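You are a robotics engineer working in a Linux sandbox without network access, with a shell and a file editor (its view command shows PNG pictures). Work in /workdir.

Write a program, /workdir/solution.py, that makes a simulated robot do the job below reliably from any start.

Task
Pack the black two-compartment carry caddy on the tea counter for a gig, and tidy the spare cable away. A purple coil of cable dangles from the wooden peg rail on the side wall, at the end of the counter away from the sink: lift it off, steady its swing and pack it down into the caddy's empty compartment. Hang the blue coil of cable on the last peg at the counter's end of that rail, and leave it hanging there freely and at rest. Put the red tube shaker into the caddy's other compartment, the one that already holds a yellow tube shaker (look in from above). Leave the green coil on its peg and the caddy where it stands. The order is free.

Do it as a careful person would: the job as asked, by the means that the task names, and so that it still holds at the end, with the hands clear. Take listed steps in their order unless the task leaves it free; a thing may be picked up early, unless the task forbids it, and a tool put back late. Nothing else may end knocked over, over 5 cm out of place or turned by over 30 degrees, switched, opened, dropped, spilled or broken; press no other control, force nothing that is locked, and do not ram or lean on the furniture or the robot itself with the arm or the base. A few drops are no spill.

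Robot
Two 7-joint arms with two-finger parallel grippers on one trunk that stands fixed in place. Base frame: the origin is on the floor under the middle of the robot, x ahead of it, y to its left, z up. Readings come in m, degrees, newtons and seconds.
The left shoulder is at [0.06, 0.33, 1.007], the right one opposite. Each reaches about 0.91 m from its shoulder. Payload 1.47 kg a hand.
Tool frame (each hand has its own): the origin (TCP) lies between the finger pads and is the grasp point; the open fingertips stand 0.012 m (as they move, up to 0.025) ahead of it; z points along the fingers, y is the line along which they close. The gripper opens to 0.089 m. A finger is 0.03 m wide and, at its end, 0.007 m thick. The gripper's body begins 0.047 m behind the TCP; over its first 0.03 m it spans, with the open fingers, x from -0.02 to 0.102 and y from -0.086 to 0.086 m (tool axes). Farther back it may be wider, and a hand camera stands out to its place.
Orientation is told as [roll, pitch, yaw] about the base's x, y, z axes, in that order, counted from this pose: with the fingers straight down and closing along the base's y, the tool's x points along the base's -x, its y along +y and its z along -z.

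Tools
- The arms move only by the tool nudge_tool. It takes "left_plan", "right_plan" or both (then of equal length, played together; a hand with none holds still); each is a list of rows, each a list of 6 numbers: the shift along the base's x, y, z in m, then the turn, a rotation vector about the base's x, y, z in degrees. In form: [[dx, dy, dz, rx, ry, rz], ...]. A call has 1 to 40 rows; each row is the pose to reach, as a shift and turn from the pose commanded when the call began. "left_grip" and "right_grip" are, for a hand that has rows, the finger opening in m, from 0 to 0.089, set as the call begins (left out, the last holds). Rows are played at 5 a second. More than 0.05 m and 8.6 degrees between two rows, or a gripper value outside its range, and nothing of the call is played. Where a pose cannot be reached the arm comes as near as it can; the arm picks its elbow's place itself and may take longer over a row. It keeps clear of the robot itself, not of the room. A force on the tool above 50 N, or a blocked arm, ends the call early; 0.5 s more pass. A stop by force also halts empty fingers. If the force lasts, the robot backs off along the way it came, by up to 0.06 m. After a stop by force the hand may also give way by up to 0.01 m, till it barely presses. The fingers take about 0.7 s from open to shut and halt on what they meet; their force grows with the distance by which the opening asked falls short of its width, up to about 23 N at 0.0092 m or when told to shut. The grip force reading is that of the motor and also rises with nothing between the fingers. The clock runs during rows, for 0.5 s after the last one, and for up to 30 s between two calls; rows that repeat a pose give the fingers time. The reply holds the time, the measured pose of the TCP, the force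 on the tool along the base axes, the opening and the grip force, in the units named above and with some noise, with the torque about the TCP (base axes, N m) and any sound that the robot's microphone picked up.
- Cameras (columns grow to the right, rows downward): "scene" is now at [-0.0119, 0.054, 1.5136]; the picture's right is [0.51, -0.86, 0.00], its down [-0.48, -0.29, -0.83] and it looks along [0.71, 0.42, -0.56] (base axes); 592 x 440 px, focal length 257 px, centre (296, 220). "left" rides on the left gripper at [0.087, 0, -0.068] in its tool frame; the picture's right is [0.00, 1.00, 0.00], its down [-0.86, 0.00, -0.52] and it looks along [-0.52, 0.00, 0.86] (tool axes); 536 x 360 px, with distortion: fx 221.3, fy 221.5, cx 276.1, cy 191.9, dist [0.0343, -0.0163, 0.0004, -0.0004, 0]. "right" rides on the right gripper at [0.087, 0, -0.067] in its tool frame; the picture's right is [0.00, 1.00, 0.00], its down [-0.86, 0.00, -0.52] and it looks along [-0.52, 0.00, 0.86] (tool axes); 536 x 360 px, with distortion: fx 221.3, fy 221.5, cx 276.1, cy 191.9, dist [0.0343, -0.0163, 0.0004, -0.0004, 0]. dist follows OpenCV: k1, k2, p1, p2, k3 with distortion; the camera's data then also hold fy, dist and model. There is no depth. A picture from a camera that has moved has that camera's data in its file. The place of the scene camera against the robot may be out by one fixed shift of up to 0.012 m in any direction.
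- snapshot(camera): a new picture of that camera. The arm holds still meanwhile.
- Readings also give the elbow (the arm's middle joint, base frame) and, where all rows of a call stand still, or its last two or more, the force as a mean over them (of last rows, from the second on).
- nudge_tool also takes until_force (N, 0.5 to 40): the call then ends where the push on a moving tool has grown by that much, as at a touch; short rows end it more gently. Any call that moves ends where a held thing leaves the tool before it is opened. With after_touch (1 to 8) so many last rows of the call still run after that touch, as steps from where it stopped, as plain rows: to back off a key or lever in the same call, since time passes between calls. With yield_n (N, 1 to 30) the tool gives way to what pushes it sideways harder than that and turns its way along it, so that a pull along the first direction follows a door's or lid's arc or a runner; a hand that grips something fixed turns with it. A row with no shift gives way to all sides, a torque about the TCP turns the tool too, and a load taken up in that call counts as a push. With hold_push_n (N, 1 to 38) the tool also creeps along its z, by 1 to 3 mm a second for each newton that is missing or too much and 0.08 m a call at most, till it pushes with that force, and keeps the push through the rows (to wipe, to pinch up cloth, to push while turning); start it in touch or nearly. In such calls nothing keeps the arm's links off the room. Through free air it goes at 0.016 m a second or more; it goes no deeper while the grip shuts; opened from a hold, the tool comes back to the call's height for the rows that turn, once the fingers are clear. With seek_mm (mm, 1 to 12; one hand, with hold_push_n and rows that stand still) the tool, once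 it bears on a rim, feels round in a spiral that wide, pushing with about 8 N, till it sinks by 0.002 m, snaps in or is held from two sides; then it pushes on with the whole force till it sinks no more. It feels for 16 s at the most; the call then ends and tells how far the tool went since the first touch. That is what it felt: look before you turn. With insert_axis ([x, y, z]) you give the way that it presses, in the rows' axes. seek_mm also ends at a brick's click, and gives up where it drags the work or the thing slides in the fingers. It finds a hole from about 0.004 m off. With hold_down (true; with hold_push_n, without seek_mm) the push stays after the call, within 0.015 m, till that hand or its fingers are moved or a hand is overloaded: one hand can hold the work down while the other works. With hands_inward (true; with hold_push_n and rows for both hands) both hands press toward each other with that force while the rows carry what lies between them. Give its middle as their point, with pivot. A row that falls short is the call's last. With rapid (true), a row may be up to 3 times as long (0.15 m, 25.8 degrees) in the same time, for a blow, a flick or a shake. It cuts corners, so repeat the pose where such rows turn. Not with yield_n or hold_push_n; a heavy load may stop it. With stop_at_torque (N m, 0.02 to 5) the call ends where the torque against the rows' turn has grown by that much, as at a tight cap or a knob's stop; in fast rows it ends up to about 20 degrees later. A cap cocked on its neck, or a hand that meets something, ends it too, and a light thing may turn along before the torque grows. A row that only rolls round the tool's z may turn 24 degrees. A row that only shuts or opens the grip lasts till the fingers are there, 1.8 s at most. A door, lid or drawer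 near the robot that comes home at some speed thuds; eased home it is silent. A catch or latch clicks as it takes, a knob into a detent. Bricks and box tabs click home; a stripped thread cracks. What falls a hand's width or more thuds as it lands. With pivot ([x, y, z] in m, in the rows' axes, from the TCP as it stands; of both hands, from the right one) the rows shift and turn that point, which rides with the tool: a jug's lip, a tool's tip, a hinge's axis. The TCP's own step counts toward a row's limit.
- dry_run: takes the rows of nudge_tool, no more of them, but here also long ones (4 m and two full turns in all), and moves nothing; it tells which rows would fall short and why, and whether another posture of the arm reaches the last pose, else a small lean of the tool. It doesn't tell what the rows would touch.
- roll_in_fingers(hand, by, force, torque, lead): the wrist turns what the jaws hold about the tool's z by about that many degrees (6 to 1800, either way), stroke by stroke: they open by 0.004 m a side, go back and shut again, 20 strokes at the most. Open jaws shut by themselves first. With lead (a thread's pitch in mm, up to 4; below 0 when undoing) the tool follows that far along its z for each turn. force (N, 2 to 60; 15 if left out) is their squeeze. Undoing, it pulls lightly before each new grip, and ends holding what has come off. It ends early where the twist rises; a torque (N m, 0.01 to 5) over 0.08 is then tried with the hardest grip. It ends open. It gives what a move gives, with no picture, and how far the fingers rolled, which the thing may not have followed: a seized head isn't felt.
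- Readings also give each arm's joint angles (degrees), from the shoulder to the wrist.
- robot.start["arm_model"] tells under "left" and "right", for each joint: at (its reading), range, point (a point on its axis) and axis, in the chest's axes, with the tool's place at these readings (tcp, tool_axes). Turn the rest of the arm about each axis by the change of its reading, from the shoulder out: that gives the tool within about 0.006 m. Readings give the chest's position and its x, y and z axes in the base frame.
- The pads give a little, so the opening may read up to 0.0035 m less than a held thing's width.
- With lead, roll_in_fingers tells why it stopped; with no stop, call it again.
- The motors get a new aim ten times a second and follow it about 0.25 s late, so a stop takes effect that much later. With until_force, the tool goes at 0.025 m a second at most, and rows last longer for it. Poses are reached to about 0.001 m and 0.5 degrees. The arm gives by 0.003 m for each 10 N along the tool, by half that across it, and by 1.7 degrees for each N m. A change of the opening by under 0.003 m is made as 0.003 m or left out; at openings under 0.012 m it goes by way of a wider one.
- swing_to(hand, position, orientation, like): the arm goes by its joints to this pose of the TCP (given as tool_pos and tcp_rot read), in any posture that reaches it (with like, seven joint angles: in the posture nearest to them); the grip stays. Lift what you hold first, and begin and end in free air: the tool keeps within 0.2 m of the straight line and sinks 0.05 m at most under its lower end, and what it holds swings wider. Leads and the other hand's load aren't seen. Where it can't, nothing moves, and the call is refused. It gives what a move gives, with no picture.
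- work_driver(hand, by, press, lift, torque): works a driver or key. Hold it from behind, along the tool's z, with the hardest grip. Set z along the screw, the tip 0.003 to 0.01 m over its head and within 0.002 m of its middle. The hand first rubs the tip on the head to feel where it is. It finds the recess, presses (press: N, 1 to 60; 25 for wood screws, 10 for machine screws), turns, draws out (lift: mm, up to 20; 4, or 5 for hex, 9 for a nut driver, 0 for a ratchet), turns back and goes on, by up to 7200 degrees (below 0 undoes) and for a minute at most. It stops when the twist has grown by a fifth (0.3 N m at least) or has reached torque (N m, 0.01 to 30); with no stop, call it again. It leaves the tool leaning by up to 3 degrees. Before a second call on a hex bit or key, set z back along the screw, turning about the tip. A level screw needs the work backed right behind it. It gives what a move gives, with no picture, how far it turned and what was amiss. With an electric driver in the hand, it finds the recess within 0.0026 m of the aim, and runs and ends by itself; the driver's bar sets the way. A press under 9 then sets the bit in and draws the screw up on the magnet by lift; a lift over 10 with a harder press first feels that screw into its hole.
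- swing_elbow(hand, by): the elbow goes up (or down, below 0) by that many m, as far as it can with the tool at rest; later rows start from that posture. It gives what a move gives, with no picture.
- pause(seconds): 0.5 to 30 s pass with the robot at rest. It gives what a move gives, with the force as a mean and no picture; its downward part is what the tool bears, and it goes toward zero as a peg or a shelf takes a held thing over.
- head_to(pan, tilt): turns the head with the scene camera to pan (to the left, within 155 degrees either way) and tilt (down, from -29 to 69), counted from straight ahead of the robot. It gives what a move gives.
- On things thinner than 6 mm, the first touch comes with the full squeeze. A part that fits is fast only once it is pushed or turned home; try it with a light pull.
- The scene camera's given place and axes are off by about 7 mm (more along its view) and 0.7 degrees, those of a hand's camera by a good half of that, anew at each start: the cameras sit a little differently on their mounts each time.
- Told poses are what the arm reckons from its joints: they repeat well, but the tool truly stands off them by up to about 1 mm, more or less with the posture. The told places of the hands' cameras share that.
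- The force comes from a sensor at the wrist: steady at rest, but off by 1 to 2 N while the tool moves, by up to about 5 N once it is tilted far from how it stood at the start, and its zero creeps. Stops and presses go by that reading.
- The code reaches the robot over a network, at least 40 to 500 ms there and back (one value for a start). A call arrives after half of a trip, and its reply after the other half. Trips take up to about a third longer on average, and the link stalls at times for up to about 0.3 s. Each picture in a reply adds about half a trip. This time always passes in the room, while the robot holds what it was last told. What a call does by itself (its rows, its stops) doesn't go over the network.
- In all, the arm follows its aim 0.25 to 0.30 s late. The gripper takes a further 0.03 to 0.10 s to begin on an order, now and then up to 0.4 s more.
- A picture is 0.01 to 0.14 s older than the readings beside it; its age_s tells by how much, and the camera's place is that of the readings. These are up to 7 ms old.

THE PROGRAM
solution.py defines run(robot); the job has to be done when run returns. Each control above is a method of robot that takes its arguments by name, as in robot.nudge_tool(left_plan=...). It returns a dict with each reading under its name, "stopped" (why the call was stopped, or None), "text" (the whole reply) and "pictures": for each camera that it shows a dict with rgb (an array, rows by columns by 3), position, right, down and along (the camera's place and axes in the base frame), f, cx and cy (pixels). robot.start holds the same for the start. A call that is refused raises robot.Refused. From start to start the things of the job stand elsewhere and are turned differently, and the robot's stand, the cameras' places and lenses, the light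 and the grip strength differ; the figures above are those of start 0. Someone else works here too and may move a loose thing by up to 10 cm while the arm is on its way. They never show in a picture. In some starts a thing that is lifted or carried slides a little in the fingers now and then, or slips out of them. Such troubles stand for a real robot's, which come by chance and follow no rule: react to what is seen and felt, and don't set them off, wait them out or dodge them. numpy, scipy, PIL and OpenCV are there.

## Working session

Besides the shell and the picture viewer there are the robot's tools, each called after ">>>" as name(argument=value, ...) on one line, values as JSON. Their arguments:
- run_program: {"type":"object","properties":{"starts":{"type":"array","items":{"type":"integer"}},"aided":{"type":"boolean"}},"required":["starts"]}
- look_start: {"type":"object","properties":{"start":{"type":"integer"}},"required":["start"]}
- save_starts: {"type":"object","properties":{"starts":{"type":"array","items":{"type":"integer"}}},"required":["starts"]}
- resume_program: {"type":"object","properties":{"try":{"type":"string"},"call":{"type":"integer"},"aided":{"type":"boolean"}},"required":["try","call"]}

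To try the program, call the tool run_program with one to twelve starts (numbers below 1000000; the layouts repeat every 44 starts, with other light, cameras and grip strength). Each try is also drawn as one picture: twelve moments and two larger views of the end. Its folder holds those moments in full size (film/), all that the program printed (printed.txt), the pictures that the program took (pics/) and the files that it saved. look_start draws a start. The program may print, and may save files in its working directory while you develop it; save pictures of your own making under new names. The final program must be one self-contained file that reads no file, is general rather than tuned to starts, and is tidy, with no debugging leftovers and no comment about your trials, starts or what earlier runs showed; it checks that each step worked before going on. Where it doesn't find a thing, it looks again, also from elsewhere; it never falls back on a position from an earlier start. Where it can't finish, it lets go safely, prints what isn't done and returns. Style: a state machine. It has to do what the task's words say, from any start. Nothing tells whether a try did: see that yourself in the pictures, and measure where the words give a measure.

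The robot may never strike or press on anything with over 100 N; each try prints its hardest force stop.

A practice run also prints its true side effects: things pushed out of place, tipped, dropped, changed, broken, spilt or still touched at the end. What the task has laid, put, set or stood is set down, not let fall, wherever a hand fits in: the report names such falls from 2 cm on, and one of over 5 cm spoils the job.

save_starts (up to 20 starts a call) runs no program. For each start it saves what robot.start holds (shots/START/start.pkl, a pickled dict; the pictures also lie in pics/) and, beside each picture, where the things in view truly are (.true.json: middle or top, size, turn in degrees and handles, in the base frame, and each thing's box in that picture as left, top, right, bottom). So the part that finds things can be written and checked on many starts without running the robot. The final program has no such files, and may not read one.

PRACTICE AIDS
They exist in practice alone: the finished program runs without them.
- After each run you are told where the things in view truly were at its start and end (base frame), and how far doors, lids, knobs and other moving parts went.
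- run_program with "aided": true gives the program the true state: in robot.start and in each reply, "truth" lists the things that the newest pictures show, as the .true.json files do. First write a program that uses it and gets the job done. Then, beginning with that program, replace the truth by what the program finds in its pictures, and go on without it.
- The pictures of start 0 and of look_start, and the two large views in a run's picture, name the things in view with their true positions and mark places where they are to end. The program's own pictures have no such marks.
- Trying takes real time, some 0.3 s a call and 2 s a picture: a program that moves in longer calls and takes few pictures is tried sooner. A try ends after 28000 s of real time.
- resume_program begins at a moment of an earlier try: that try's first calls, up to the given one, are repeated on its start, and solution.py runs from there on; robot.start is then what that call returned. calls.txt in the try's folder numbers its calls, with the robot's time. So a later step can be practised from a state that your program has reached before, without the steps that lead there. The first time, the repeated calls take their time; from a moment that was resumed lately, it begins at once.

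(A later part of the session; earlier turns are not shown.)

>>> run_program(starts=[244,245,246,247,248,249,250,251], aided=true)

```text
start 244: the program ran to its end; ended at 376 s after 120 calls; force stops 0; side effects: none; picture: runs/025_start244/film.png
truly, at the start (base frame, m): coiled cable middle [0.719, 0.054, 1.297], turned -45.0 degrees; coiled cable middle [0.775, -0.206, 0.921], turned -169.0 degrees; right cable peg top [0.689, 0.025, 1.374], turned -45.0 degrees; tube shaker middle [0.893, -0.378, 0.97], turned -121.0 degrees; coiled cable middle [0.393, 0.379, 1.297], turned -45.0 degrees; carry caddy middle [0.551, -0.466, 1.015], turned 45.0 degrees; tube shaker middle [0.516, -0.621, 0.974], turned -45.0 degrees
truly, at the end (base frame, m): coiled cable middle [0.513, -0.44, 0.999], turned -7.0 degrees; caddy top [0.51, -0.425, 0.914], turned 45.0 degrees; coiled cable middle [0.703, 0.036, 1.302], turned 136.0 degrees; right cable peg top [0.689, 0.025, 1.374], turned -45.0 degrees; tube shaker middle [0.634, -0.487, 0.974], turned -38.0 degrees; caddy top [0.593, -0.508, 0.914], turned 45.0 degrees; coiled cable middle [0.393, 0.379, 1.297], turned -45.0 degrees; carry caddy middle [0.551, -0.466, 1.015], turned 45.0 degrees; coffee machine pod lever middle [0.778, -0.524, 1.145], turned to -0.0 degrees (shut 0.0, open 95.0); tube shaker middle [0.516, -0.621, 0.974], turned -45.0 degrees
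truly, parts that move: coffee machine pod lever turns from 0 (shut) to 95 (open) degrees: -0 at the start, -0 to -0 on the way, -0 at the end; kettle switch turns from 0 (shut) to 14 (open) degrees: -0 at the start, -0 to -0 on the way, -0 at the end; kettle lid turns from 0 (shut) to 82 (open) degrees: -0 at the start, -0 to -0 on the way, -0 at the end; coffee machine brew button slides from 0 (shut) to 2 (open) mm: -0 at the start, -0 to -0 on the way, -0 at the end; top tea counter drawer slides from 0 (shut) to 475 (open) mm: 0 at the start, 0 to 0 on the way, 0 at the end; second tea counter drawer slides from 0 (shut) to 475 (open) mm: 0 at the start, 0 to 0 on the way, 0 at the end
fooled blue [ 0.07 -0.01  0.  ] | fooled red [0.01 0.08 0.  ] | done

start 245: the program ran to its end; ended at 911 s after 248 calls; force stops 0; side effects: none; picture: runs/025_start245/film.png
truly, at the start (base frame, m): coiled cable middle [0.47, 0.496, 1.297], turned 0.0 degrees; coiled cable middle [0.68, 0.292, 0.921], turned 180.0 degrees; tube shaker middle [0.837, 0.397, 0.97], turned 21.0 degrees
truly, at the end (base frame, m): coiled cable middle [0.634, -0.043, 0.998], turned -143.0 degrees; caddy top [0.625, -0.019, 0.914], turned 90.0 degrees; coiled cable middle [0.469, 0.472, 1.303], turned -179.0 degrees; right cable peg top [0.47, 0.455, 1.374], turned 0.0 degrees; tube shaker middle [0.764, 0.111, 0.974], turned -141.0 degrees; carry caddy middle [0.684, -0.018, 1.015], turned 90.0 degrees; tube shaker middle [0.768, -0.153, 0.974], turned 0.0 degrees
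truly, parts that move: coffee machine pod lever turns from 0 (shut) to 95 (open) degrees: -0 at the start, -0 to -0 on the way, -0 at the end; kettle switch turns from 0 (shut) to 14 (open) degrees: -0 at the start, -0 to 14 on the way, -0 at the end; kettle lid turns from 0 (shut) to 82 (open) degrees: -0 at the start, -0 to -0 on the way, -0 at the end; coffee machine brew button slides from 0 (shut) to 2 (open) mm: -0 at the start, -0 to -0 on the way, -0 at the end; top tea counter drawer slides from 0 (shut) to 475 (open) mm: 0 at the start, 0 to 0 on the way, 0 at the end; second tea counter drawer slides from 0 (shut) to 475 (open) mm: 0 at the start, 0 to 0 on the way, 0 at the end
fooled blue [-0.01  0.1   0.  ] | approach (blue): the left arm has no free way there | fooled red [0.04 0.08 0.  ] | ..6.. | done

start 246: the program ran to its end; ended at 478 s after 152 calls; force stops 0; side effects: none; picture: runs/025_start246/film.png
truly, at the start (base frame, m): coiled cable middle [0.42, 0.546, 1.297], turned 0.0 degrees; coiled cable middle [0.63, 0.336, 0.921], turned 180.0 degrees; right cable peg top [0.42, 0.505, 1.374], turned 0.0 degrees; tube shaker middle [0.794, 0.391, 0.97], turned 144.0 degrees
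truly, at the end (base frame, m): coiled cable middle [0.585, 0.017, 1.0], turned 84.0 degrees; caddy top [0.577, 0.027, 0.914], turned 90.0 degrees; coiled cable middle [0.422, 0.53, 1.301], turned 179.0 degrees; right cable peg top [0.42, 0.505, 1.374], turned 0.0 degrees; tube shaker middle [0.719, 0.093, 0.974], turned 74.0 degrees; caddy top [0.694, 0.026, 0.914], turned 90.0 degrees; coffee machine pod lever middle [0.835, 0.146, 1.145], turned to -0.0 degrees (shut 0.0, open 95.0); carry caddy middle [0.636, 0.026, 1.015], turned 90.0 degrees; tube shaker middle [0.719, -0.108, 0.974], turned 0.0 degrees
truly, parts that move: coffee machine pod lever turns from 0 (shut) to 95 (open) degrees: -0 at the start, -0 to -0 on the way, -0 at the end; kettle lid turns from 0 (shut) to 82 (open) degrees: -0 at the start, -0 to -0 on the way, -0 at the end; kettle switch turns from 0 (shut) to 14 (open) degrees: -0 at the start, -0 to -0 on the way, -0 at the end; coffee machine brew button slides from 0 (shut) to 2 (open) mm: -0 at the start, -0 to -0 on the way, -0 at the end; top tea counter drawer slides from 0 (shut) to 475 (open) mm: 0 at the start, 0 to 0 on the way, 0 at the end; second tea counter drawer slides from 0 (shut) to 475 (open) mm: 0 at the start, 0 to 0 on the way, 0 at the end
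fooled blue [-0.01  0.07  0.  ] | fooled red [-0.07 -0.05  0.  ] | done

start 247: the program ran to its end; ended at 566 s after 180 calls; force stops 0; side effects: none; picture: runs/025_start247/film.png
truly, at the start (base frame, m): coiled cable middle [0.42, 0.496, 1.297], turned 0.0 degrees; coiled cable middle [0.612, 0.413, 0.921], turned -102.0 degrees; tube shaker middle [0.806, 0.345, 0.97], turned 65.0 degrees; coiled cable middle [-0.04, 0.496, 1.297], turned 0.0 degrees
truly, at the end (base frame, m): coiled cable middle [0.595, 0.068, 1.0], turned 83.0 degrees; caddy top [0.582, 0.062, 0.914], turned 82.0 degrees; coiled cable middle [0.417, 0.482, 1.299], turned -4.0 degrees; right cable peg top [0.42, 0.455, 1.374], turned 0.0 degrees; tube shaker middle [0.735, 0.173, 0.974], turned 8.0 degrees; caddy top [0.698, 0.045, 0.914], turned 82.0 degrees; carry caddy middle [0.64, 0.054, 1.015], turned 82.0 degrees; coffee machine pod lever middle [0.884, 0.13, 1.145], turned to -0.0 degrees (shut 0.0, open 95.0); tube shaker middle [0.704, -0.091, 0.974], turned -8.0 degrees
truly, parts that move: coffee machine pod lever turns from 0 (shut) to 95 (open) degrees: -0 at the start, -0 to -0 on the way, -0 at the end; coffee machine brew button slides from 0 (shut) to 2 (open) mm: -0 at the start, -0 to -0 on the way, -0 at the end; top tea counter drawer slides from 0 (shut) to 475 (open) mm: 0 at the start, 0 to 0 on the way, 0 at the end; kettle switch turns from 0 (shut) to 14 (open) degrees: -0 at the start, -0 to -0 on the way, -0 at the end; kettle lid turns from 0 (shut) to 82 (open) degrees: -0 at the start, -0 to -0 on the way, -0 at the end; second tea counter drawer slides from 0 (shut) to 475 (open) mm: 0 at the start, 0 to 0 on the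 way, 0 at the end
fooled blue [-0.02 -0.06  0.  ] | fooled red [-0.02 -0.09  0.  ] | carry (red): stopped in row 7 (left hand): the held thing left the tool; the commanded pose is now the measure | ..6.. | done

start 248: the program ran to its end; ended at 387 s after 125 calls; force stops 0; side effects: none; picture: runs/025_start248/film.png
truly, at the start (base frame, m): coiled cable middle [0.648, 0.054, 1.297], turned -45.0 degrees; caddy top [0.364, -0.449, 0.914], turned 45.0 degrees; coiled cable middle [0.612, -0.253, 0.921], turned -53.0 degrees; right cable peg top [0.619, 0.025, 1.374], turned -45.0 degrees; tube shaker middle [0.702, -0.452, 0.97], turned -50.0 degrees; coiled cable middle [0.323, 0.379, 1.297], turned -45.0 degrees; carry caddy middle [0.405, -0.49, 1.015], turned 45.0 degrees; coffee machine pod lever middle [0.633, -0.549, 1.145], turned to -0.0 degrees (shut 0.0, open 95.0); tube shaker middle [0.37, -0.645, 0.974], turned -45.0 degrees
truly, at the end (base frame, m): coiled cable middle [0.374, -0.457, 0.999], turned 175.0 degrees; caddy top [0.364, -0.449, 0.914], turned 45.0 degrees; coiled cable middle [0.636, 0.035, 1.3], turned -44.0 degrees; right cable peg top [0.619, 0.025, 1.374], turned -45.0 degrees; tube shaker middle [0.44, -0.553, 0.974], turned 172.0 degrees; caddy top [0.447, -0.532, 0.914], turned 45.0 degrees; coiled cable middle [0.323, 0.379, 1.297], turned -45.0 degrees; carry caddy middle [0.405, -0.491, 1.015], turned 45.0 degrees; tube shaker middle [0.37, -0.645, 0.974], turned -45.0 degrees
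truly, parts that move: coffee machine pod lever turns from 0 (shut) to 95 (open) degrees: -0 at the start, -0 to -0 on the way, -0 at the end; kettle lid turns from 0 (shut) to 82 (open) degrees: -0 at the start, -0 to -0 on the way, -0 at the end; kettle switch turns from 0 (shut) to 14 (open) degrees: -0 at the start, -0 to -0 on the way, -0 at the end; coffee machine brew button slides from 0 (shut) to 2 (open) mm: -0 at the start, -0 to -0 on the way, -0 at the end; top tea counter drawer slides from 0 (shut) to 475 (open) mm: 0 at the start, 0 to 0 on the way, 0 at the end; second tea counter drawer slides from 0 (shut) to 475 (open) mm: 0 at the start, 0 to 0 on the way, 0 at the end
fooled blue [0.04 0.05 0.  ] | fooled red [-0.03  0.09  0.  ] | done

start 249: the program ran to its end; ended at 331 s after 108 calls; force stops 0; side effects: none; picture: runs/025_start249/film.png
truly, at the start (base frame, m): coiled cable middle [0.683, 0.019, 1.297], turned -45.0 degrees; coiled cable middle [0.674, -0.261, 0.921], turned -134.0 degrees; right cable peg top [0.654, -0.011, 1.374], turned -45.0 degrees; tube shaker middle [0.753, -0.443, 0.97], turned -92.0 degrees; carry caddy middle [0.437, -0.529, 1.015], turned 45.0 degrees; coiled cable middle [0.358, 0.344, 1.297], turned -45.0 degrees; tube shaker middle [0.402, -0.684, 0.974], turned -45.0 degrees
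truly, at the end (base frame, m): coiled cable middle [0.408, -0.482, 0.997], turned 177.0 degrees; caddy top [0.396, -0.488, 0.914], turned 45.0 degrees; coiled cable middle [0.674, 0.004, 1.3], turned 137.0 degrees; right cable peg top [0.654, -0.011, 1.374], turned -45.0 degrees; tube shaker middle [0.489, -0.572, 0.974], turned 87.0 degrees; carry caddy middle [0.437, -0.529, 1.015], turned 45.0 degrees; coffee machine pod lever middle [0.665, -0.587, 1.145], turned to -0.0 degrees (shut 0.0, open 95.0); tube shaker middle [0.402, -0.684, 0.974], turned -45.0 degrees
truly, parts that move: kettle lid turns from 0 (shut) to 82 (open) degrees: -0 at the start, -0 to -0 on the way, -0 at the end; coffee machine pod lever turns from 0 (shut) to 95 (open) degrees: -0 at the start, -0 to -0 on the way, -0 at the end; kettle switch turns from 0 (shut) to 14 (open) degrees: -0 at the start, -0 to -0 on the way, -0 at the end; coffee machine brew button slides from 0 (shut) to 2 (open) mm: -0 at the start, -0 to -0 on the way, -0 at the end; top tea counter drawer slides from 0 (shut) to 475 (open) mm: 0 at the start, 0 to 0 on the way, 0 at the end; second tea counter drawer slides from 0 (shut) to 475 (open) mm: 0 at the start, 0 to 0 on the way, 0 at the end
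fooled blue [0.1  0.01 0.  ] | fooled red [-0.06  0.03  0.  ] | done

start 250: the program ran to its end; ended at 317 s after 100 calls; force stops 0; side effects: none; picture: runs/025_start250/film.png
truly, at the start (base frame, m): coiled cable middle [0.37, 0.546, 1.297], turned 0.0 degrees; coiled cable middle [0.577, 0.342, 0.921], turned -2.0 degrees; right cable peg top [0.37, 0.505, 1.374], turned 0.0 degrees; tube shaker middle [0.732, 0.302, 0.97], turned 158.0 degrees
truly, at the end (base frame, m): coiled cable middle [0.538, 0.011, 1.004], turned -111.0 degrees; caddy top [0.525, -0.021, 0.914], turned 90.0 degrees; coiled cable middle [0.37, 0.52, 1.303], turned -1.0 degrees; right cable peg top [0.37, 0.505, 1.374], turned 0.0 degrees; tube shaker middle [0.665, 0.019, 0.974], turned 141.0 degrees; caddy top [0.642, -0.021, 0.914], turned 90.0 degrees; coffee machine pod lever middle [0.785, 0.099, 1.145], turned to -0.0 degrees (shut 0.0, open 95.0); carry caddy middle [0.583, -0.021, 1.015], turned 90.0 degrees; tube shaker middle [0.668, -0.155, 0.974], turned 0.0 degrees
truly, parts that move: kettle lid turns from 0 (shut) to 82 (open) degrees: -0 at the start, -0 to -0 on the way, -0 at the end; coffee machine pod lever turns from 0 (shut) to 95 (open) degrees: -0 at the start, -0 to -0 on the way, -0 at the end; kettle switch turns from 0 (shut) to 14 (open) degrees: -0 at the start, -0 to -0 on the way, -0 at the end; top tea counter drawer slides from 0 (shut) to 475 (open) mm: 0 at the start, 0 to 0 on the way, 0 at the end; second tea counter drawer slides from 0 (shut) to 475 (open) mm: 0 at the start, 0 to 0 on the way, 0 at the end
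fooled blue [0.   0.09 0.  ] | fooled red [-0.05  0.08  0.  ] | done

start 251: the program ran to its end; ended at 354 s after 116 calls; force stops 0; side effects: none; picture: runs/025_start251/film.png
truly, at the start (base frame, m): coiled cable middle [0.446, -0.37, 1.297], turned -90.0 degrees; coiled cable middle [0.367, -0.589, 0.921], turned 180.0 degrees; right cable peg top [0.405, -0.37, 1.374], turned -90.0 degrees; tube shaker middle [0.344, -0.758, 0.97], turned 59.0 degrees; coffee machine pod lever middle [0.128, -0.785, 1.145], turned to -0.0 degrees (shut 0.0, open 95.0); coffee machine brew button middle [0.128, -0.898, 1.137], slid to -0.0 (shut 0.0, open 0.002); coiled cable middle [0.446, 0.09, 1.297], turned -90.0 degrees; coffee machine middle [0.128, -0.878, 1.022], turned 180.0 degrees; kettle lid middle [0.383, -0.899, 1.125], turned to -0.0 degrees (shut 0.0, open 82.0); kettle switch middle [0.331, -0.801, 0.948], turned to -0.0 degrees (shut 0.0, open 14.0); carry caddy middle [0.008, -0.583, 1.015], turned 0.0 degrees; kettle middle [0.355, -0.898, 1.024], turned 180.0 degrees; mug middle [0.12, -0.99, 1.467], turned -155.0 degrees; tube shaker middle [-0.126, -0.667, 0.974], turned -90.0 degrees; mug middle [-0.03, -0.99, 1.467], turned -120.0 degrees; kettle base middle [0.386, -0.898, 0.921], turned 180.0 degrees
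truly, at the end (base frame, m): coiled cable middle [0.004, -0.545, 1.005], turned -22.0 degrees; caddy top [0.008, -0.525, 0.914], turned 0.0 degrees; coiled cable middle [0.418, -0.367, 1.3], turned -90.0 degrees; tube shaker middle [0.047, -0.652, 0.974], turned 147.0 degrees; caddy top [0.008, -0.642, 0.914], turned 0.0 degrees; coiled cable middle [0.446, 0.09, 1.297], turned -90.0 degrees; carry caddy middle [0.008, -0.583, 1.015], turned 0.0 degrees; tube shaker middle [-0.126, -0.668, 0.974], turned -90.0 degrees
truly, parts that move: coffee machine pod lever turns from 0 (shut) to 95 (open) degrees: -0 at the start, -0 to -0 on the way, -0 at the end; coffee machine brew button slides from 0 (shut) to 2 (open) mm: -0 at the start, -0 to -0 on the way, -0 at the end; kettle lid turns from 0 (shut) to 82 (open) degrees: -0 at the start, -0 to -0 on the way, -0 at the end; kettle switch turns from 0 (shut) to 14 (open) degrees: -0 at the start, -0 to -0 on the way, -0 at the end; top tea counter drawer slides from 0 (shut) to 475 (open) mm: 0 at the start, 0 to 0 on the way, 0 at the end; second tea counter drawer slides from 0 (shut) to 475 (open) mm: 0 at the start, 0 to 0 on the way, 0 at the end
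fooled blue [-0.04  0.05  0.  ] | fooled red [0.08 0.04 0.  ] | done
```

```bash
cd /workdir; ls; ls runs | tail -30; cat runs/025_start245/printed.txt | head -60; echo; cat runs/025_start245/trace.txt | head -120
```

```text
dev
mont.py
pics
reach.py
runs
shots
solution.py
start0
tab.py
023_start222
023_start223
023_start224
023_start225
023_start226
023_start227
023_start228
023_start229
023_start230
023_start231
024_start232
024_start233
024_start234
024_start235
024_start236
024_start237
024_start238
024_start239
024_start240
024_start241
024_start242
024_start243
025_start244
025_start245
025_start246
025_start247
025_start248
025_start249
025_start250
025_start251
fooled blue [-0.01  0.1   0.  ] | approach (blue): the left arm has no free way there | fooled red [0.04 0.08 0.  ] | ..6.. | done

[orient t=0 call 0]
[survey t=0 call 0]
[choose t=28 call 10] cpu 22 mem 299
[plan t=28 call 10]
[approach t=28 call 10]
[take t=61 call 15]
[steady t=79 call 22]
[carry t=81 call 26] cpu 35 mem 329
[lower t=99 call 32]
[release t=109 call 34]
[choose t=122 call 41] cpu 45 mem 329
[plan t=122 call 41]
fooled blue [-0.01  0.1   0.  ]
[approach t=122 call 41]
[choose t=148 call 47] cpu 53 mem 329
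[plan t=148 call 47]
[approach t=148 call 47]
[take t=167 call 52]
[approach t=182 call 59]
[take t=211 call 65]
[approach t=227 call 72]
approach (blue): the left arm has no free way there
[recover t=303 call 80]
[choose t=324 call 83] cpu 153 mem 329
[plan t=324 call 83]
[approach t=324 call 83]
[take t=371 call 90]
[approach t=387 call 97]
[take t=483 call 114]
[approach t=499 call 121]
[take t=504 call 124]
[steady t=519 call 131]
[carry t=521 call 134] cpu 242 mem 329
[lower t=534 call 138]
[release t=544 call 140]
[choose t=556 call 146] cpu 249 mem 329
[plan t=556 call 146]
fooled red [0.04 0.08 0.  ]
[approach t=556 call 146]
[choose t=587 call 151] cpu 270 mem 329
[plan t=587 call 151]
[approach t=587 call 151]
[take t=614 call 156]
[steady t=632 call 163]
[carry t=633 call 166] cpu 291 mem 329
carry (red): stopped in row 5 (left hand): the held thing left the tool; the commanded pose is now the measured one
[recover t=639 call 167]
[choose t=642 call 170] cpu 296 mem 348
[plan t=642 call 170]
[approach t=642 call 170]
[take t=673 call 173]
[steady t=688 call 180]
[carry t=690 call 183] cpu 318 mem 348
carry (red): stopped in row 19 (left hand): the held thing left the tool; the commanded pose is now the measured one
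[recover t=705 call 184]
[choose t=708 call 187] cpu 330 mem 353
[plan t=708 call 187]
[approach t=708 call 187]
[take t=748 call 194]
[steady t=764 call 201]
[carry t=765 call 204] cpu 354 mem 353
[lower t=780 call 207]
[release t=786 call 209]
[choose t=798 call 215] cpu 364 mem 353
[plan t=798 call 215]
[approach t=798 call 215]
[take t=836 call 218]
[steady t=852 call 225]
[carry t=854 call 228] cpu 402 mem 353
[lower t=869 call 232]
[release t=879 call 235]
[choose t=896 call 243] cpu 413 mem 353
[inspect t=896 call 243]
[choose t=911 call 248] cpu 416 mem 353
[finish t=911 call 248] cpu 416 mem 353
done
```

```bash
cd /workdir; cat dev/build.sh; wc -l dev/p*.py; cat dev/p7_job.py
```

```text
cd /workdir/dev; cat p1_kin.py p2_plan.py p3_world.py p4_see.py p5_body.py p6_scene.py p7_job.py > lib.py
if [ "$1" = final ]; then cp lib.py ../solution.py; else cat lib.py logw.py dbg.py > ../solution.py; fi
   195 dev/p1_kin.py
   396 dev/p2_plan.py
   313 dev/p3_world.py
   439 dev/p4_see.py
   111 dev/p5_body.py
   185 dev/p6_scene.py
   528 dev/p7_job.py
  2167 total


# ------------------------------------------------------- the state machine

GOALS = {"purple": "the purple coil isn't packed in the caddy's empty compartment",
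         "blue": "the blue coil doesn't hang on the last peg",
         "red": "the red shaker isn't in the yellow shaker's compartment"}
WIDTHS = {"purple": (0.012, 0.042), "blue": (0.012, 0.042), "red": (0.036, 0.056)}
MOST_TRIES, MOST_TROUBLES = 16, 30
LEEWAYS = (0, 0, 0.003, 0.006)      # by how much the margins are cut as the search for a way grows more thorough

# Outlooks in the room's frame: the point to look at, the direction to look from, and the distance.
OVER_THE_END = ([0.32, -0.14, 0.95], [-0.45, -0.1, 1], 0.4)
BEFORE_THE_RAIL = ([0, 0.04, HUNG_HEIGHT], [-0.1, -1, 0.2], 0.33)
FURTHER_OUTLOOKS = [([0.35, -0.6, 0.95], [-0.4, -0.4, 1], 0.42), ([0.35, -0.2, 0.95], [-0.8, 0.3, 1], 0.36)]


class Job:
    """Each state is a method that does one step, checks it, and gives the next state."""

    def __init__(self, robot):
        self.body = Body(robot)
        self.scene = None
        self.views = [self.body.view(camera, picture) for camera, picture in robot.start["pictures"].items()]
        self.hand = None            # the hand at work
        self.name = None            # the thing at work
        self.grasp = None           # the tool's pose in that thing's frame
        self.sequel = ()            # postures in which the arm can bring the thing to its place
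        self.failures = {name: [] for name in GOALS}     # tool poses in which taking or placing a thing went wrong
        self.pinches = 0            # how often the fingers had a poor hold on it
        self.looks = None           # its pose in the tool's frame as the hand's camera, with its own error, sees it
        self.effort = 0             # how hard ways are searched for
        self.holding = False
        self.laden = 0.0            # the upward force on the tool while it bore the thing above its place
        self.aside = None           # the hand for which the thing is set down in easy reach; None: it goes to its goal
        self.way_in = self.way_out = None
        self.tries = dict.fromkeys(GOALS, 0)
        self.setbacks = 0           # troubles since the thing at work was taken
        self.troubles = 0
        self.inspected = False

    def run(self):
        state = self.orient
        while state:
            try:
                state = state()
            except Stuck as trouble:
                print(f"{state.__name__} ({self.name}): {trouble}")
                self.troubles += 1
                state = self.recover if self.troubles < MOST_TROUBLES else self.give_up

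    # ---- helpers

    def work_zone(self):
        return Obstacles([box(self.scene.room, [-0.15, -0.7, 0.85], [0.55, SIDE_WALL, 1.55])])

    def in_the_way(self, hand):
        balls = self.body.balls(hand, 0, 0)
        return self.work_zone().gap(balls[None, :, :3], balls[:, 3])[0] < 0

    def obstacles(self, hand, without=None, counter=True, parked=False):
        """What this hand has to keep clear of; with parked, as it will be once the other arm is out of the way."""
        other = HANDS[hand == "left"]
        balls = () if parked and self.in_the_way(other) else self.body.balls(other, 0.02, 0.02)
        return self.scene.obstacles(Obstacles(trunk(self.body.chest), balls, LEEWAYS[self.effort]), without, counter)

    def planner(self, hand, without=None, counter=True):
        obstacles = self.obstacles(hand, without, counter, parked=True)
        return Planner(self.body.arms[hand], obstacles, hand_balls(COIL_OPENING), self.effort > 0)

    def go(self, job):
        """Takes the hand at work to the start of one of the job's ways, with no more effort than that needs."""
        without, load, care = None, (), None
        if self.holding:
            without, load = self.name, thing_balls(self.name, inv(self.grasp))
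            care = None if self.name in COILS else Care(self.scene.room, self.grasp)
        try:
            for self.effort in range(len(LEEWAYS)):
                choices = job(self.hand, self.grasp)
                if self.planner(self.hand, without).price(choices, 500) < 3 + 3 * self.effort:
                    break
            obstacles = self.obstacles(self.hand, without)
            self.way_in, self.way_out = self.body.travel(self.hand, choices, obstacles, load, care)
        finally:
            self.effort = 0

    def employ(self, hand):
        """Makes this hand the one at work, and parks the other if it is in the way."""
        other, self.hand = HANDS[hand == "left"], hand
        if self.in_the_way(other):
            obstacles = self.obstacles(other)
            choices = parkings(Planner(self.body.arms[other], obstacles, ()), self.work_zone())
            try:
                self.body.travel(other, choices, obstacles)
            except Stuck as trouble:
                print(f"parking the {other} arm: {trouble}")

    def look_from(self, target, towards, distance):
        """Views of a place in the room from a hand's camera, if one can get there, and from the head."""
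        room, offers = self.scene.room, []
        across = np.cross(towards, X if abs(towards[2]) > 0.7 else Z)
        for hand in HANDS:
            planner = self.planner(hand)
            choices = vantages(planner, self.body.cameras[hand], apply(room, target), room[:3, :3] @ towards,
                               room[:3, :3] @ across, distance)
            offers.append((planner.price(choices) + norm(planner.arm.shoulder - apply(room, [0.2, -0.2, 1.1]))
                           + 0.5 * (self.hand not in (None, hand)), hand, choices))
        price, hand, choices = min(offers, key=lambda offer: offer[0])
        views = []
        if np.isfinite(price):
            self.employ(hand)
            self.body.travel(hand, choices, self.obstacles(hand))
            if self.body.opening(hand) < MAX_OPENING - 0.01:
                self.body.grip(hand, MAX_OPENING)
            views.append(self.body.view(hand))
        self.body.face(apply(room, [0.2, -0.25, 1.1]))
        return views + [self.body.view("scene")]

    def over_the_caddy(self):
        middle = [0.25, -0.45, 0.97]
        if self.scene.caddy is not None:
            middle = apply(inv(self.scene.room) @ self.scene.caddy, 0.06 * Z)
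        return middle, [-0.15, 0, 1], 0.42

    def grasps(self, final):
        """The grasps that may be tried on the thing at work, the better ones first, and what each costs.

        A shaker fits into the caddy only in a steep grasp at its top; the others serve to bring it nearer.
        """
        if self.name in COILS:
            lead = 0.0105 if abs(self.scene.things[self.name][2, 2]) > 0.9 else 0.02
            grasps = [(coil_grasp(tilt, flip, lead), 0.003 * abs(tilt))
                      for tilt in range(-45, 46, 15) for flip in (1, -1)]
        else:
            tilts, holds = (0, 10, 20, 30, 45), [(0.03, 0, 0), (0.018, 0, 0.25), (0.005, 0, 0.7)]
            if not final:
                tilts += (55, 65, 75, 88)
                holds += [(0.06, 0, 0.1), (0.02, 0.01, 0.7), (0.008, 0.01, 1.0)]
            grasps = [(shaker_grasp(tilt, flip, depth, short), 0.004 * tilt + cost)
                      for tilt in tilts for flip in (1, -1)[:1 + bool(tilt)] for depth, short, cost in holds
                      if depth * np.cos(np.radians(tilt)) + SHAKER_RADIUS * np.sin(np.radians(tilt)) - short < 0.04]
        return sorted(((grasp, cost + self.blindness(grasp)) for grasp, cost in grasps), key=lambda offer: offer[1])

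    def blindness(self, grasp):
        """What it costs if the hand's camera sees the held coil edge on, or the held shaker end on."""
        x, y, z = (grasp @ self.body.cameras["left"])[:3, 3]
        return 0.5 * ramp(-z, 0.06, 0.01) if self.name in COILS else 0.3 * ramp(np.hypot(x, y), 0.06, 0.03)

    def takings(self, hand, grasp):
        thing = self.scene.things[self.name]
        if self.scene.hangs(self.name):
            choices = unhooking(self.planner(hand, self.name), self.scene.room, thing, grasp)
        else:
            choices = lifting(self.planner(hand, self.name, False), self.name, thing, grasp)
        choices.sequel = self.sequel
        return choices.shun(self.failures[self.name])

    def landings(self, hand, grasp, aside):
        scene, planner = self.scene, self.planner(hand, self.name, not aside)
        if aside:
            origin = (self.body.tool(hand) if self.holding else scene.things[self.name])[:3, 3]
            places, costs = scene.free_places(self.name, planner.obstacles, origin, self.body.arms[aside].shoulder)
            options = [setting(planner, self.name, places, costs, grasp)]
            if self.holding and self.name in COILS and not any(scene.hangs(name) for name in COILS):
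                options.append(hanging(planner, scene.room, grasp))
            choices = Choices([(option.ways, option.costs) for option in options], 2)
        elif self.name == "blue":
            choices = hanging(planner, scene.room, grasp)
        elif self.name == "purple":
            choices = packing(planner, scene.caddy, grasp)
        else:
            choices = stowing(planner, *scene.shaker_places(), grasp)
        return choices.shun(self.failures[self.name])

    def best_offer(self, *jobs, final=True):
        """The cost, the hand and the grasp with which all the jobs (hand and grasp to choices) are best done."""
        best = np.inf, None, None
        for hand in sorted(HANDS, key=lambda hand: hand != self.hand):
            planner = self.planner(hand, self.name)
            for grasp, cost in self.grasps(final):
                cost += 0.5 * (hand != self.hand)
                for job in jobs:
                    cost += planner.price(job(hand, grasp)) if cost + 0.15 < best[0] else np.inf
                if cost < best[0]:
                    best = cost, hand, grasp
        return best

    def best_course(self):
        """A hand and a grasp; and, if the thing had better be brought nearer first, the hand to take it from there."""
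        to_goal = partial(self.landings, aside=None)
        cost, hand, grasp = self.best_offer(self.takings, to_goal)
        if cost > 2:
            least, placer, _ = self.best_offer(to_goal)
            if least + 1 < cost:
                detour, *first = self.best_offer(self.takings, partial(self.landings, aside=placer), final=False)
                if least + min(detour, 1 + 0.3 * detour) + 0.3 * self.tries[self.name] + 0.7 < cost:
                    return *first, placer
        return hand, grasp, None

    def has_hold(self):
        return within(self.body.opening(self.hand), WIDTHS[self.name])

    def move(self, target, step=0.02, force=8):
        """A short move near things that must not meet any before its last few millimetres."""
        stopped = self.body.move(self.hand, target, step, until_force=force)
        if stopped and norm(difference(self.body.tool(self.hand), target)[0]) > 0.005:
            raise Stuck(stopped)

    def back_out(self):
        """Opens the fingers and leaves the thing by the way they came, to try another way."""
        self.failures[self.name].append(self.way_in[-1])
        self.body.grip(self.hand, COIL_OPENING if self.name in COILS else SHAKER_OPENING)
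        for target in self.way_in[-2::-1]:
            self.body.move(self.hand, target, 0.015)

    def draw_back(self, way):
        """Takes the open hand out; a coil whose weight comes along on a finger is first stood down again."""
        body, hand, snags = self.body, self.hand, 0
        while way:
            height = body.tool(hand)[2, 3]
            self.move(way.pop(0), 0.012)
            if self.name in COILS and body.force(hand)[2] < self.laden + 0.45 * COIL_WEIGHT and snags < 4:
                here, snags = body.tool(hand), snags + 1
                body.move(hand, shifted(here, (min(height - here[2, 3], 0) - 0.008) * Z), 0.005, until_force=5)
                way = [moved(body.tool(hand)[None], back=back)[0] for back in (0.035, 0.07)]

    def hand_view(self):
        return self.scene.prepare([self.body.view(self.hand)])[0]

    def in_hand(self, view, expected):
        """The held thing's pose in the tool's frame, near the expected one, as the hand's view shows it; or None."""
        tool = self.body.tool(self.hand)
        if self.name in COILS:
            found = trace_coil(view, self.name, tool @ expected)
        else:
            found = trace_shaker(view, tool @ expected, tool)
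        return None if found is None else inv(tool) @ found

    def has_slid(self):
        """Looks whether the thing has moved in the fingers, and corrects the grasp if so."""
        view, tool = self.hand_view(), self.body.tool(self.hand)
        if self.name in COILS:
            meant = tool @ inv(self.grasp)
            found = trace_pivot(view, self.body.view("scene"), self.name, meant)
            if norm(difference(meant, found)[1]) > 20:
                self.grasp = inv(found) @ tool
                self.looks = self.in_hand(view, inv(self.grasp))
                return True
        before = inv(self.grasp) if self.looks is None else self.looks
        after = self.in_hand(view, before)
        if after is None:
            return False
        shift, spin = difference(before, after)
        if norm(shift) < (0.014 if self.name in COILS else 0.009) and norm(spin) < 9:
            return False
        self.grasp, self.looks = self.grasp @ before @ inv(after), after
        return True

    # ---- states

    def orient(self):
        """Finds the room from where the robot stands, turning the head if the first pictures don't do."""
        room, share = find_room(self.views)
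        for pan in (0, 45, -45, 90, -90):
            if share > 0.5:
                break
            self.body.call("head_to", pan=pan, tilt=30)
            self.views.append(self.body.view("scene"))
            room, share = find_room(self.views)
        if share < 0.4:
            print("the counter and the peg rail weren't found")
            return self.finish
        self.scene = Scene(room)
        return self.survey

    def survey(self):
        """Looks over the counter and into the caddy from above, and from further places while something is missing."""
        scene = self.scene
        views = self.look_from(*OVER_THE_END)
        scene.room = find_room(self.views + views, scene.room)[0]
        scene.find_caddy(scene.prepare(self.views + views))
        outlook = self.over_the_caddy()
        scene.caddy = scene.yellow = None
        views += self.look_from(*outlook)
        for towards in ([-0.3, 0.6, 1], [-0.3, -0.6, 1], [-0.7, 0, 1], None):
            scene.room = find_room(self.views + views, scene.room)[0]
            scene.find_fixtures(views)
            if scene.yellow is not None or towards is None:
                break
            views += self.look_from(self.over_the_caddy()[0], towards, 0.4)
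        scene.update(views, GOALS)
        for view in views:
            if view.camera == "scene":
                scene.follow_caddy(view)
        self.views += views
        return self.choose

    def search(self):
        """Looks for the thing at work from several places."""
        outlooks = [OVER_THE_END, self.over_the_caddy(), *FURTHER_OUTLOOKS]
        if self.name in COILS:
            outlooks.insert(0 if self.name == "purple" else 2, BEFORE_THE_RAIL)
        views = []
        self.tries[self.name] += 1
        for outlook in outlooks:
            views += self.look_from(*outlook)
            self.scene.update(views, [self.name])
            if self.scene.things[self.name] is not None:
                return self.choose
        print(f"the {self.name} thing wasn't found")
        self.tries[self.name] = MOST_TRIES
        return self.choose

    def choose(self):
        """Takes up the next part of the job that is open and can be done."""
        scene = self.scene
        for name in GOALS:
            blocked = scene.hangs("purple") if name == "blue" else scene.yellow is None
            if not scene.is_done(name) and not blocked and self.tries[name] < MOST_TRIES:
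                self.name, self.inspected = name, False
                return self.search if scene.things[name] is None else self.plan
        self.name = None
        return self.finish if self.inspected else self.inspect

    def plan(self):
        """Chooses a hand and a grasp, searching harder while there is none."""
        self.tries[self.name] += 1
        self.sequel, self.pinches = (), 0
        for self.effort in range(3):
            hand, grasp, self.aside = self.best_course()
            if hand:
                postures, _, costs = self.planner(hand, self.name).entries(self.landings(hand, grasp, self.aside), 200)
                self.grasp, self.sequel, self.effort = grasp, postures[costs < costs.min(initial=99) + 0.6], 0
                self.employ(hand)
                return self.approach
        print(f"no arm reaches the {self.name} thing with a grasp that is of use")
        self.effort = 0
        self.tries[self.name] += MOST_TRIES // 3
        if self.tries[self.name] < MOST_TRIES:
            self.scene.things[self.name] = None
        return self.choose

    def approach(self):
        """Goes in front of the thing and looks again, until it is seen where the way leads."""
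        body, hand, scene = self.body, self.hand, self.scene
        body.grip(hand, COIL_OPENING if self.name in COILS else SHAKER_OPENING)
        for belief, tolerance in ((1, 0.004), (0.5, 0.003), (0.5, 0.005), (0.5, 0.009)):
            before = scene.things[self.name]
            self.go(self.takings)
            scene.update([body.view(hand)], GOALS, self.name)
            after = scene.things[self.name]
            if after is None or not alike(before, after):
                return self.choose
            shift = belief * (after - before)[:3, 3]
            scene.things[self.name] = pose(before[:3, 3] + shift, after[:3, :3])
            if norm(shift) < tolerance:
                self.way_in, self.way_out = moved(self.way_in, shift), moved(self.way_out, shift)
                return self.take
        raise Stuck("the thing isn't seen twice in the same place")

    def take(self):
        """Brings the fingers round the thing, shuts them and lifts it clear; a poor pinch is tried anew elsewhere."""
        body, hand, thing = self.body, self.hand, self.scene.things[self.name]
        try:
            for target in self.way_in[1:]:
                self.move(target, 0.012, 4)
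            there = Sighting([self.hand_view()], self.scene.shapes[self.name], thing)
            if there.fit < -0.3:
                raise Stuck("the thing isn't seen between the fingers")
            body.grip(hand, 0)
            if not self.has_hold():
                raise Stuck(f"the fingers shut to {body.opening(hand):.3f} m")
        except Stuck:
            self.back_out()
            raise
        lying_coil = self.name in COILS and not self.scene.hangs(self.name)
        if lying_coil and body.opening(hand) > COIL_SEATED and self.pinches < 3:
            self.pinches += 1
            self.back_out()
            return self.approach
        if self.name == "red":
            meant = self.way_in[-1] @ inv(self.grasp)
            axes = frame(thing[:3, 2] * np.sign(thing[:3, 2] @ meant[:3, 2]), meant[:3, 0])
            self.grasp = inv(pose(thing[:3, 3], axes)) @ self.way_in[-1]
            self.grasp[:3, 3] -= self.grasp[:3, 1] * (self.grasp[:3, 1] @ self.grasp[:3, 3])
        self.looks = self.in_hand(self.hand_view(), inv(self.grasp))
        self.holding, self.setbacks, self.scene.things[self.name] = True, 0, None
        for target in self.way_out:
            self.move(target, 0.012, 15)
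        return self.steady

    def steady(self):
        """Holds still until the load is quiet, and checks that it is in the fingers."""
        for _ in range(5):
            before = self.body.force(self.hand)
            self.body.call("pause", seconds=1.0)
            if norm(self.body.force(self.hand) - before) < 0.6:
                break
        if not self.has_hold():
            raise Stuck("the fingers are empty after the lift")
        slid = self.has_slid()
        if slid and self.name == "red" and not self.setbacks and (np.abs(self.grasp[:3, 3]) > SHAKER_HELD).any():
            return self.put_back
        if self.name != "blue":
            self.scene.follow_caddy(self.body.view("scene"))
        return self.carry

    def put_back(self):
        """Returns a shaker that has nearly slid out of the fingers to where it was, so that it can be taken anew."""
        rise = (COUNTER_TOP - underside(self.name, self.way_in[-1] @ inv(self.grasp))) * Z
        way = moved(self.way_in, rise)
        self.way_in = np.array([self.body.tool(self.hand), shifted(way[-1], 0.015 * Z), way[-1]])
        self.way_out, self.aside = way[-2::-1], self.hand
        return self.lower

    def carry(self):
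        """Takes the thing above its place, and looks again how it lies in the fingers."""
        for _ in range(4):
            self.go(partial(self.landings, aside=self.aside))
            if not self.has_hold():
                raise Stuck("the fingers are empty after the carry")
            if not self.has_slid():
                break
        return self.lower

    def lower(self):
        """Brings the thing down until its place bears it, or as far as the hand fits in."""
        body, hand, seat = self.body, self.hand, self.way_in[-1]
        short, self.laden = 0, body.force(hand)[2]
        if self.name != "blue" and not self.aside:
            short = underside(self.name, seat @ inv(self.grasp)) - COUNTER_TOP - CADDY_FLOOR
        lowest, passed = seat[2, 3] - (0.025 if short < 0.007 else 0), [self.way_in[0]]
        try:
            for target in self.way_in[1:-1]:
                stopped = body.move(hand, target, 0.015, until_force=4)
                if norm(difference(body.tool(hand), target)[0]) > 0.012:
                    raise Stuck(stopped or "the arm falls short of the place")
                passed.append(target)
            last = np.inf
            for _ in range(3):
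                here = body.tool(hand)
                touched = body.move(hand, shifted(here, (lowest - here[2, 3]) * Z), 0.005, until_force=3)
                above = body.tool(hand)[2, 3] - seat[2, 3]
                if not self.has_hold():
                    raise Stuck("the fingers are empty on the way down")
                if not touched and short < 0.007:
                    raise Stuck("nothing bears the thing where its place was seen")
                if above < 0.008 or (above < 0.03 and above + short < 0.045 and last - above < 0.003):
                    return self.release
                last = above
            raise Stuck(f"the thing is stopped {above:.3f} m above its place")
        except Stuck:
            self.failures[self.name].append(seat)
            for target in passed[::-1]:
                body.move(hand, target, 0.015)
            raise

    def release(self):
        """Lets go, draws back, and looks where the thing has come to rest."""
        body, hand, scene = self.body, self.hand, self.scene
        place = scene.things[self.name] = body.tool(hand) @ inv(self.grasp)
        if self.name != "blue" and not self.aside:
            scene.things[self.name] = shifted(place, (COUNTER_TOP + CADDY_FLOOR - underside(self.name, place)) * Z)
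        offset = body.tool(hand)[:3, 3] - self.way_in[-1, :3, 3]
        way = np.array([body.tool(hand)] + [shifted(out, offset * 0.5 ** i) for i, out in enumerate(self.way_out)])
        least = max(COIL_RELEASE, body.opening(hand) + 0.016) if self.name in COILS else SHAKER_RELEASE
        obstacles = self.obstacles(hand, self.name, False)
        body.grip(hand, max((opening for opening in least + np.arange(0, 0.021, 0.004)
                             if obstacles.gap_along(way[None], hand_balls(opening))[0] > 0.006), default=least))
        self.holding = False
        self.draw_back(list(way[1:]))
        for _ in range(5):
            before = scene.things[self.name]
            body.call("pause", seconds=1.3)
            scene.update([body.view(hand)], [self.name], self.name)
            after = scene.things[self.name]
            if after is None or norm((after - before)[:3, 3]) < 0.003:
                break
        return self.choose

    def recover(self):
        """After trouble: goes on with what is still held, else looks afresh where things are."""
        if self.scene is None or self.hand is None:
            return self.orient if self.scene is None else self.survey
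        if self.holding and self.has_hold():
            self.tries[self.name] += 1
            self.setbacks += 1
            if self.setbacks % 2 == 0:
                self.aside = None if self.aside else self.hand
            return self.steady if self.setbacks < 8 else self.give_up
        self.holding = False
        if self.scene.caddy is None:
            return self.survey
        self.body.call("pause", seconds=2.0)
        self.scene.update([self.body.view(self.hand), self.body.view("scene")], GOALS, self.name)
        return self.choose

    def inspect(self):
        """Looks at the result from above the caddy, which also takes the hand clear of everything."""
        self.inspected = True
        views = self.look_from(*self.over_the_caddy())
        self.scene.follow_caddy(views[-1])
        self.scene.update(views, GOALS)
        return self.choose

    def give_up(self):
        """Sets a held thing straight down where something bears it, lets go, and lifts the hand away."""
        body, hand = self.body, self.hand
        try:
            if self.holding and self.has_hold():
                here = body.tool(hand)
                if not body.move(hand, shifted(here, (COUNTER_TOP - here[2, 3]) * Z), 0.01, until_force=4):
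                    raise Stuck("nothing bears the thing, so it stays in the hand")
                body.grip(hand, min(body.opening(hand) + 0.02, MAX_OPENING))
            if hand:
                body.move(hand, moved(body.tool(hand)[None], 0.02 * Z, back=0.08)[0], until_force=10)
        except Stuck as trouble:
            print(f"letting go: {trouble}")
        return self.finish

    def finish(self):
        """Tells what isn't done."""
        missing = [text for name, text in GOALS.items() if self.scene is None or not self.scene.is_done(name)]
        print("not done: " + "; ".join(missing) if missing else "done")


def run(robot):
    Job(robot).run()
```

```bash
cd /workdir/dev; cat r17.py | head -40; python r17.py 025_start245 'tube shaker' 'kettle switch' 2>&1 | tail -60; ls ../runs/025_start245 ../runs/025_start245/film; cat ../runs/025_start247/trace.txt | grep -v '^\['
```

```text
import sys
from dl import *
f='../runs/'+sys.argv[1]; s=int(f.split('start')[1])%44; R=true_room(s); Ri=np.linalg.inv(R)
st,log,states=pickle.load(open(f+'/log.pkl','rb')); last={}
for i,(n,k,r) in enumerate(log):
    for t in r.get('truth',[]):
        if t['name'] in ('carry caddy',)+tuple(sys.argv[2:]) and 'centre' in t:
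            key=t['name']; c=apply(Ri,t['centre']); v=np.r_[c,t['yaw']/300,t.get('tilt',0)/300]
            if not any(np.abs(v-o).max()<0.003 for o in last.get(key,[])): 
                last.setdefault(key,[]).append(v); print(i+1,[x[0]+':'+str(x[2]) for x in states if x[1]<=i][-1],key,c,t['yaw'],t.get('tilt'))
1 survey:None tube shaker [ 0.367 -0.058  0.97 ] 21.0 0
3 survey:None carry caddy [ 0.213 -0.473  1.015] 90.0 0
Traceback (most recent call last):
  File "/workdir/dev/r17.py", line 8, in <module>
    key=t['name']; c=apply(Ri,t['centre']); v=np.r_[c,t['yaw']/300,t.get('tilt',0)/300]
                                                      ~^^^^^^^
KeyError: 'yaw'
../runs/025_start245:
calls.txt
film
film.png
log.pkl
pics
printed.txt
solution.py
trace.txt

../runs/025_start245/film:
00_0s.png
01_48s.png
02_83s.png
03_100s.png
04_163s.png
05_249s.png
06_366s.png
07_522s.png
08_678s.png
09_749s.png
10_855s.png
11_911s.png
fooled blue [-0.02 -0.06  0.  ]
fooled red [-0.02 -0.09  0.  ]
carry (red): stopped in row 7 (left hand): the held thing left the tool; the commanded pose is now the measured one
take (red): stopped in row 6 (left hand): the held thing left the tool; the commanded pose is now the measured one
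steady (red): the fingers are empty after the lift
done
```

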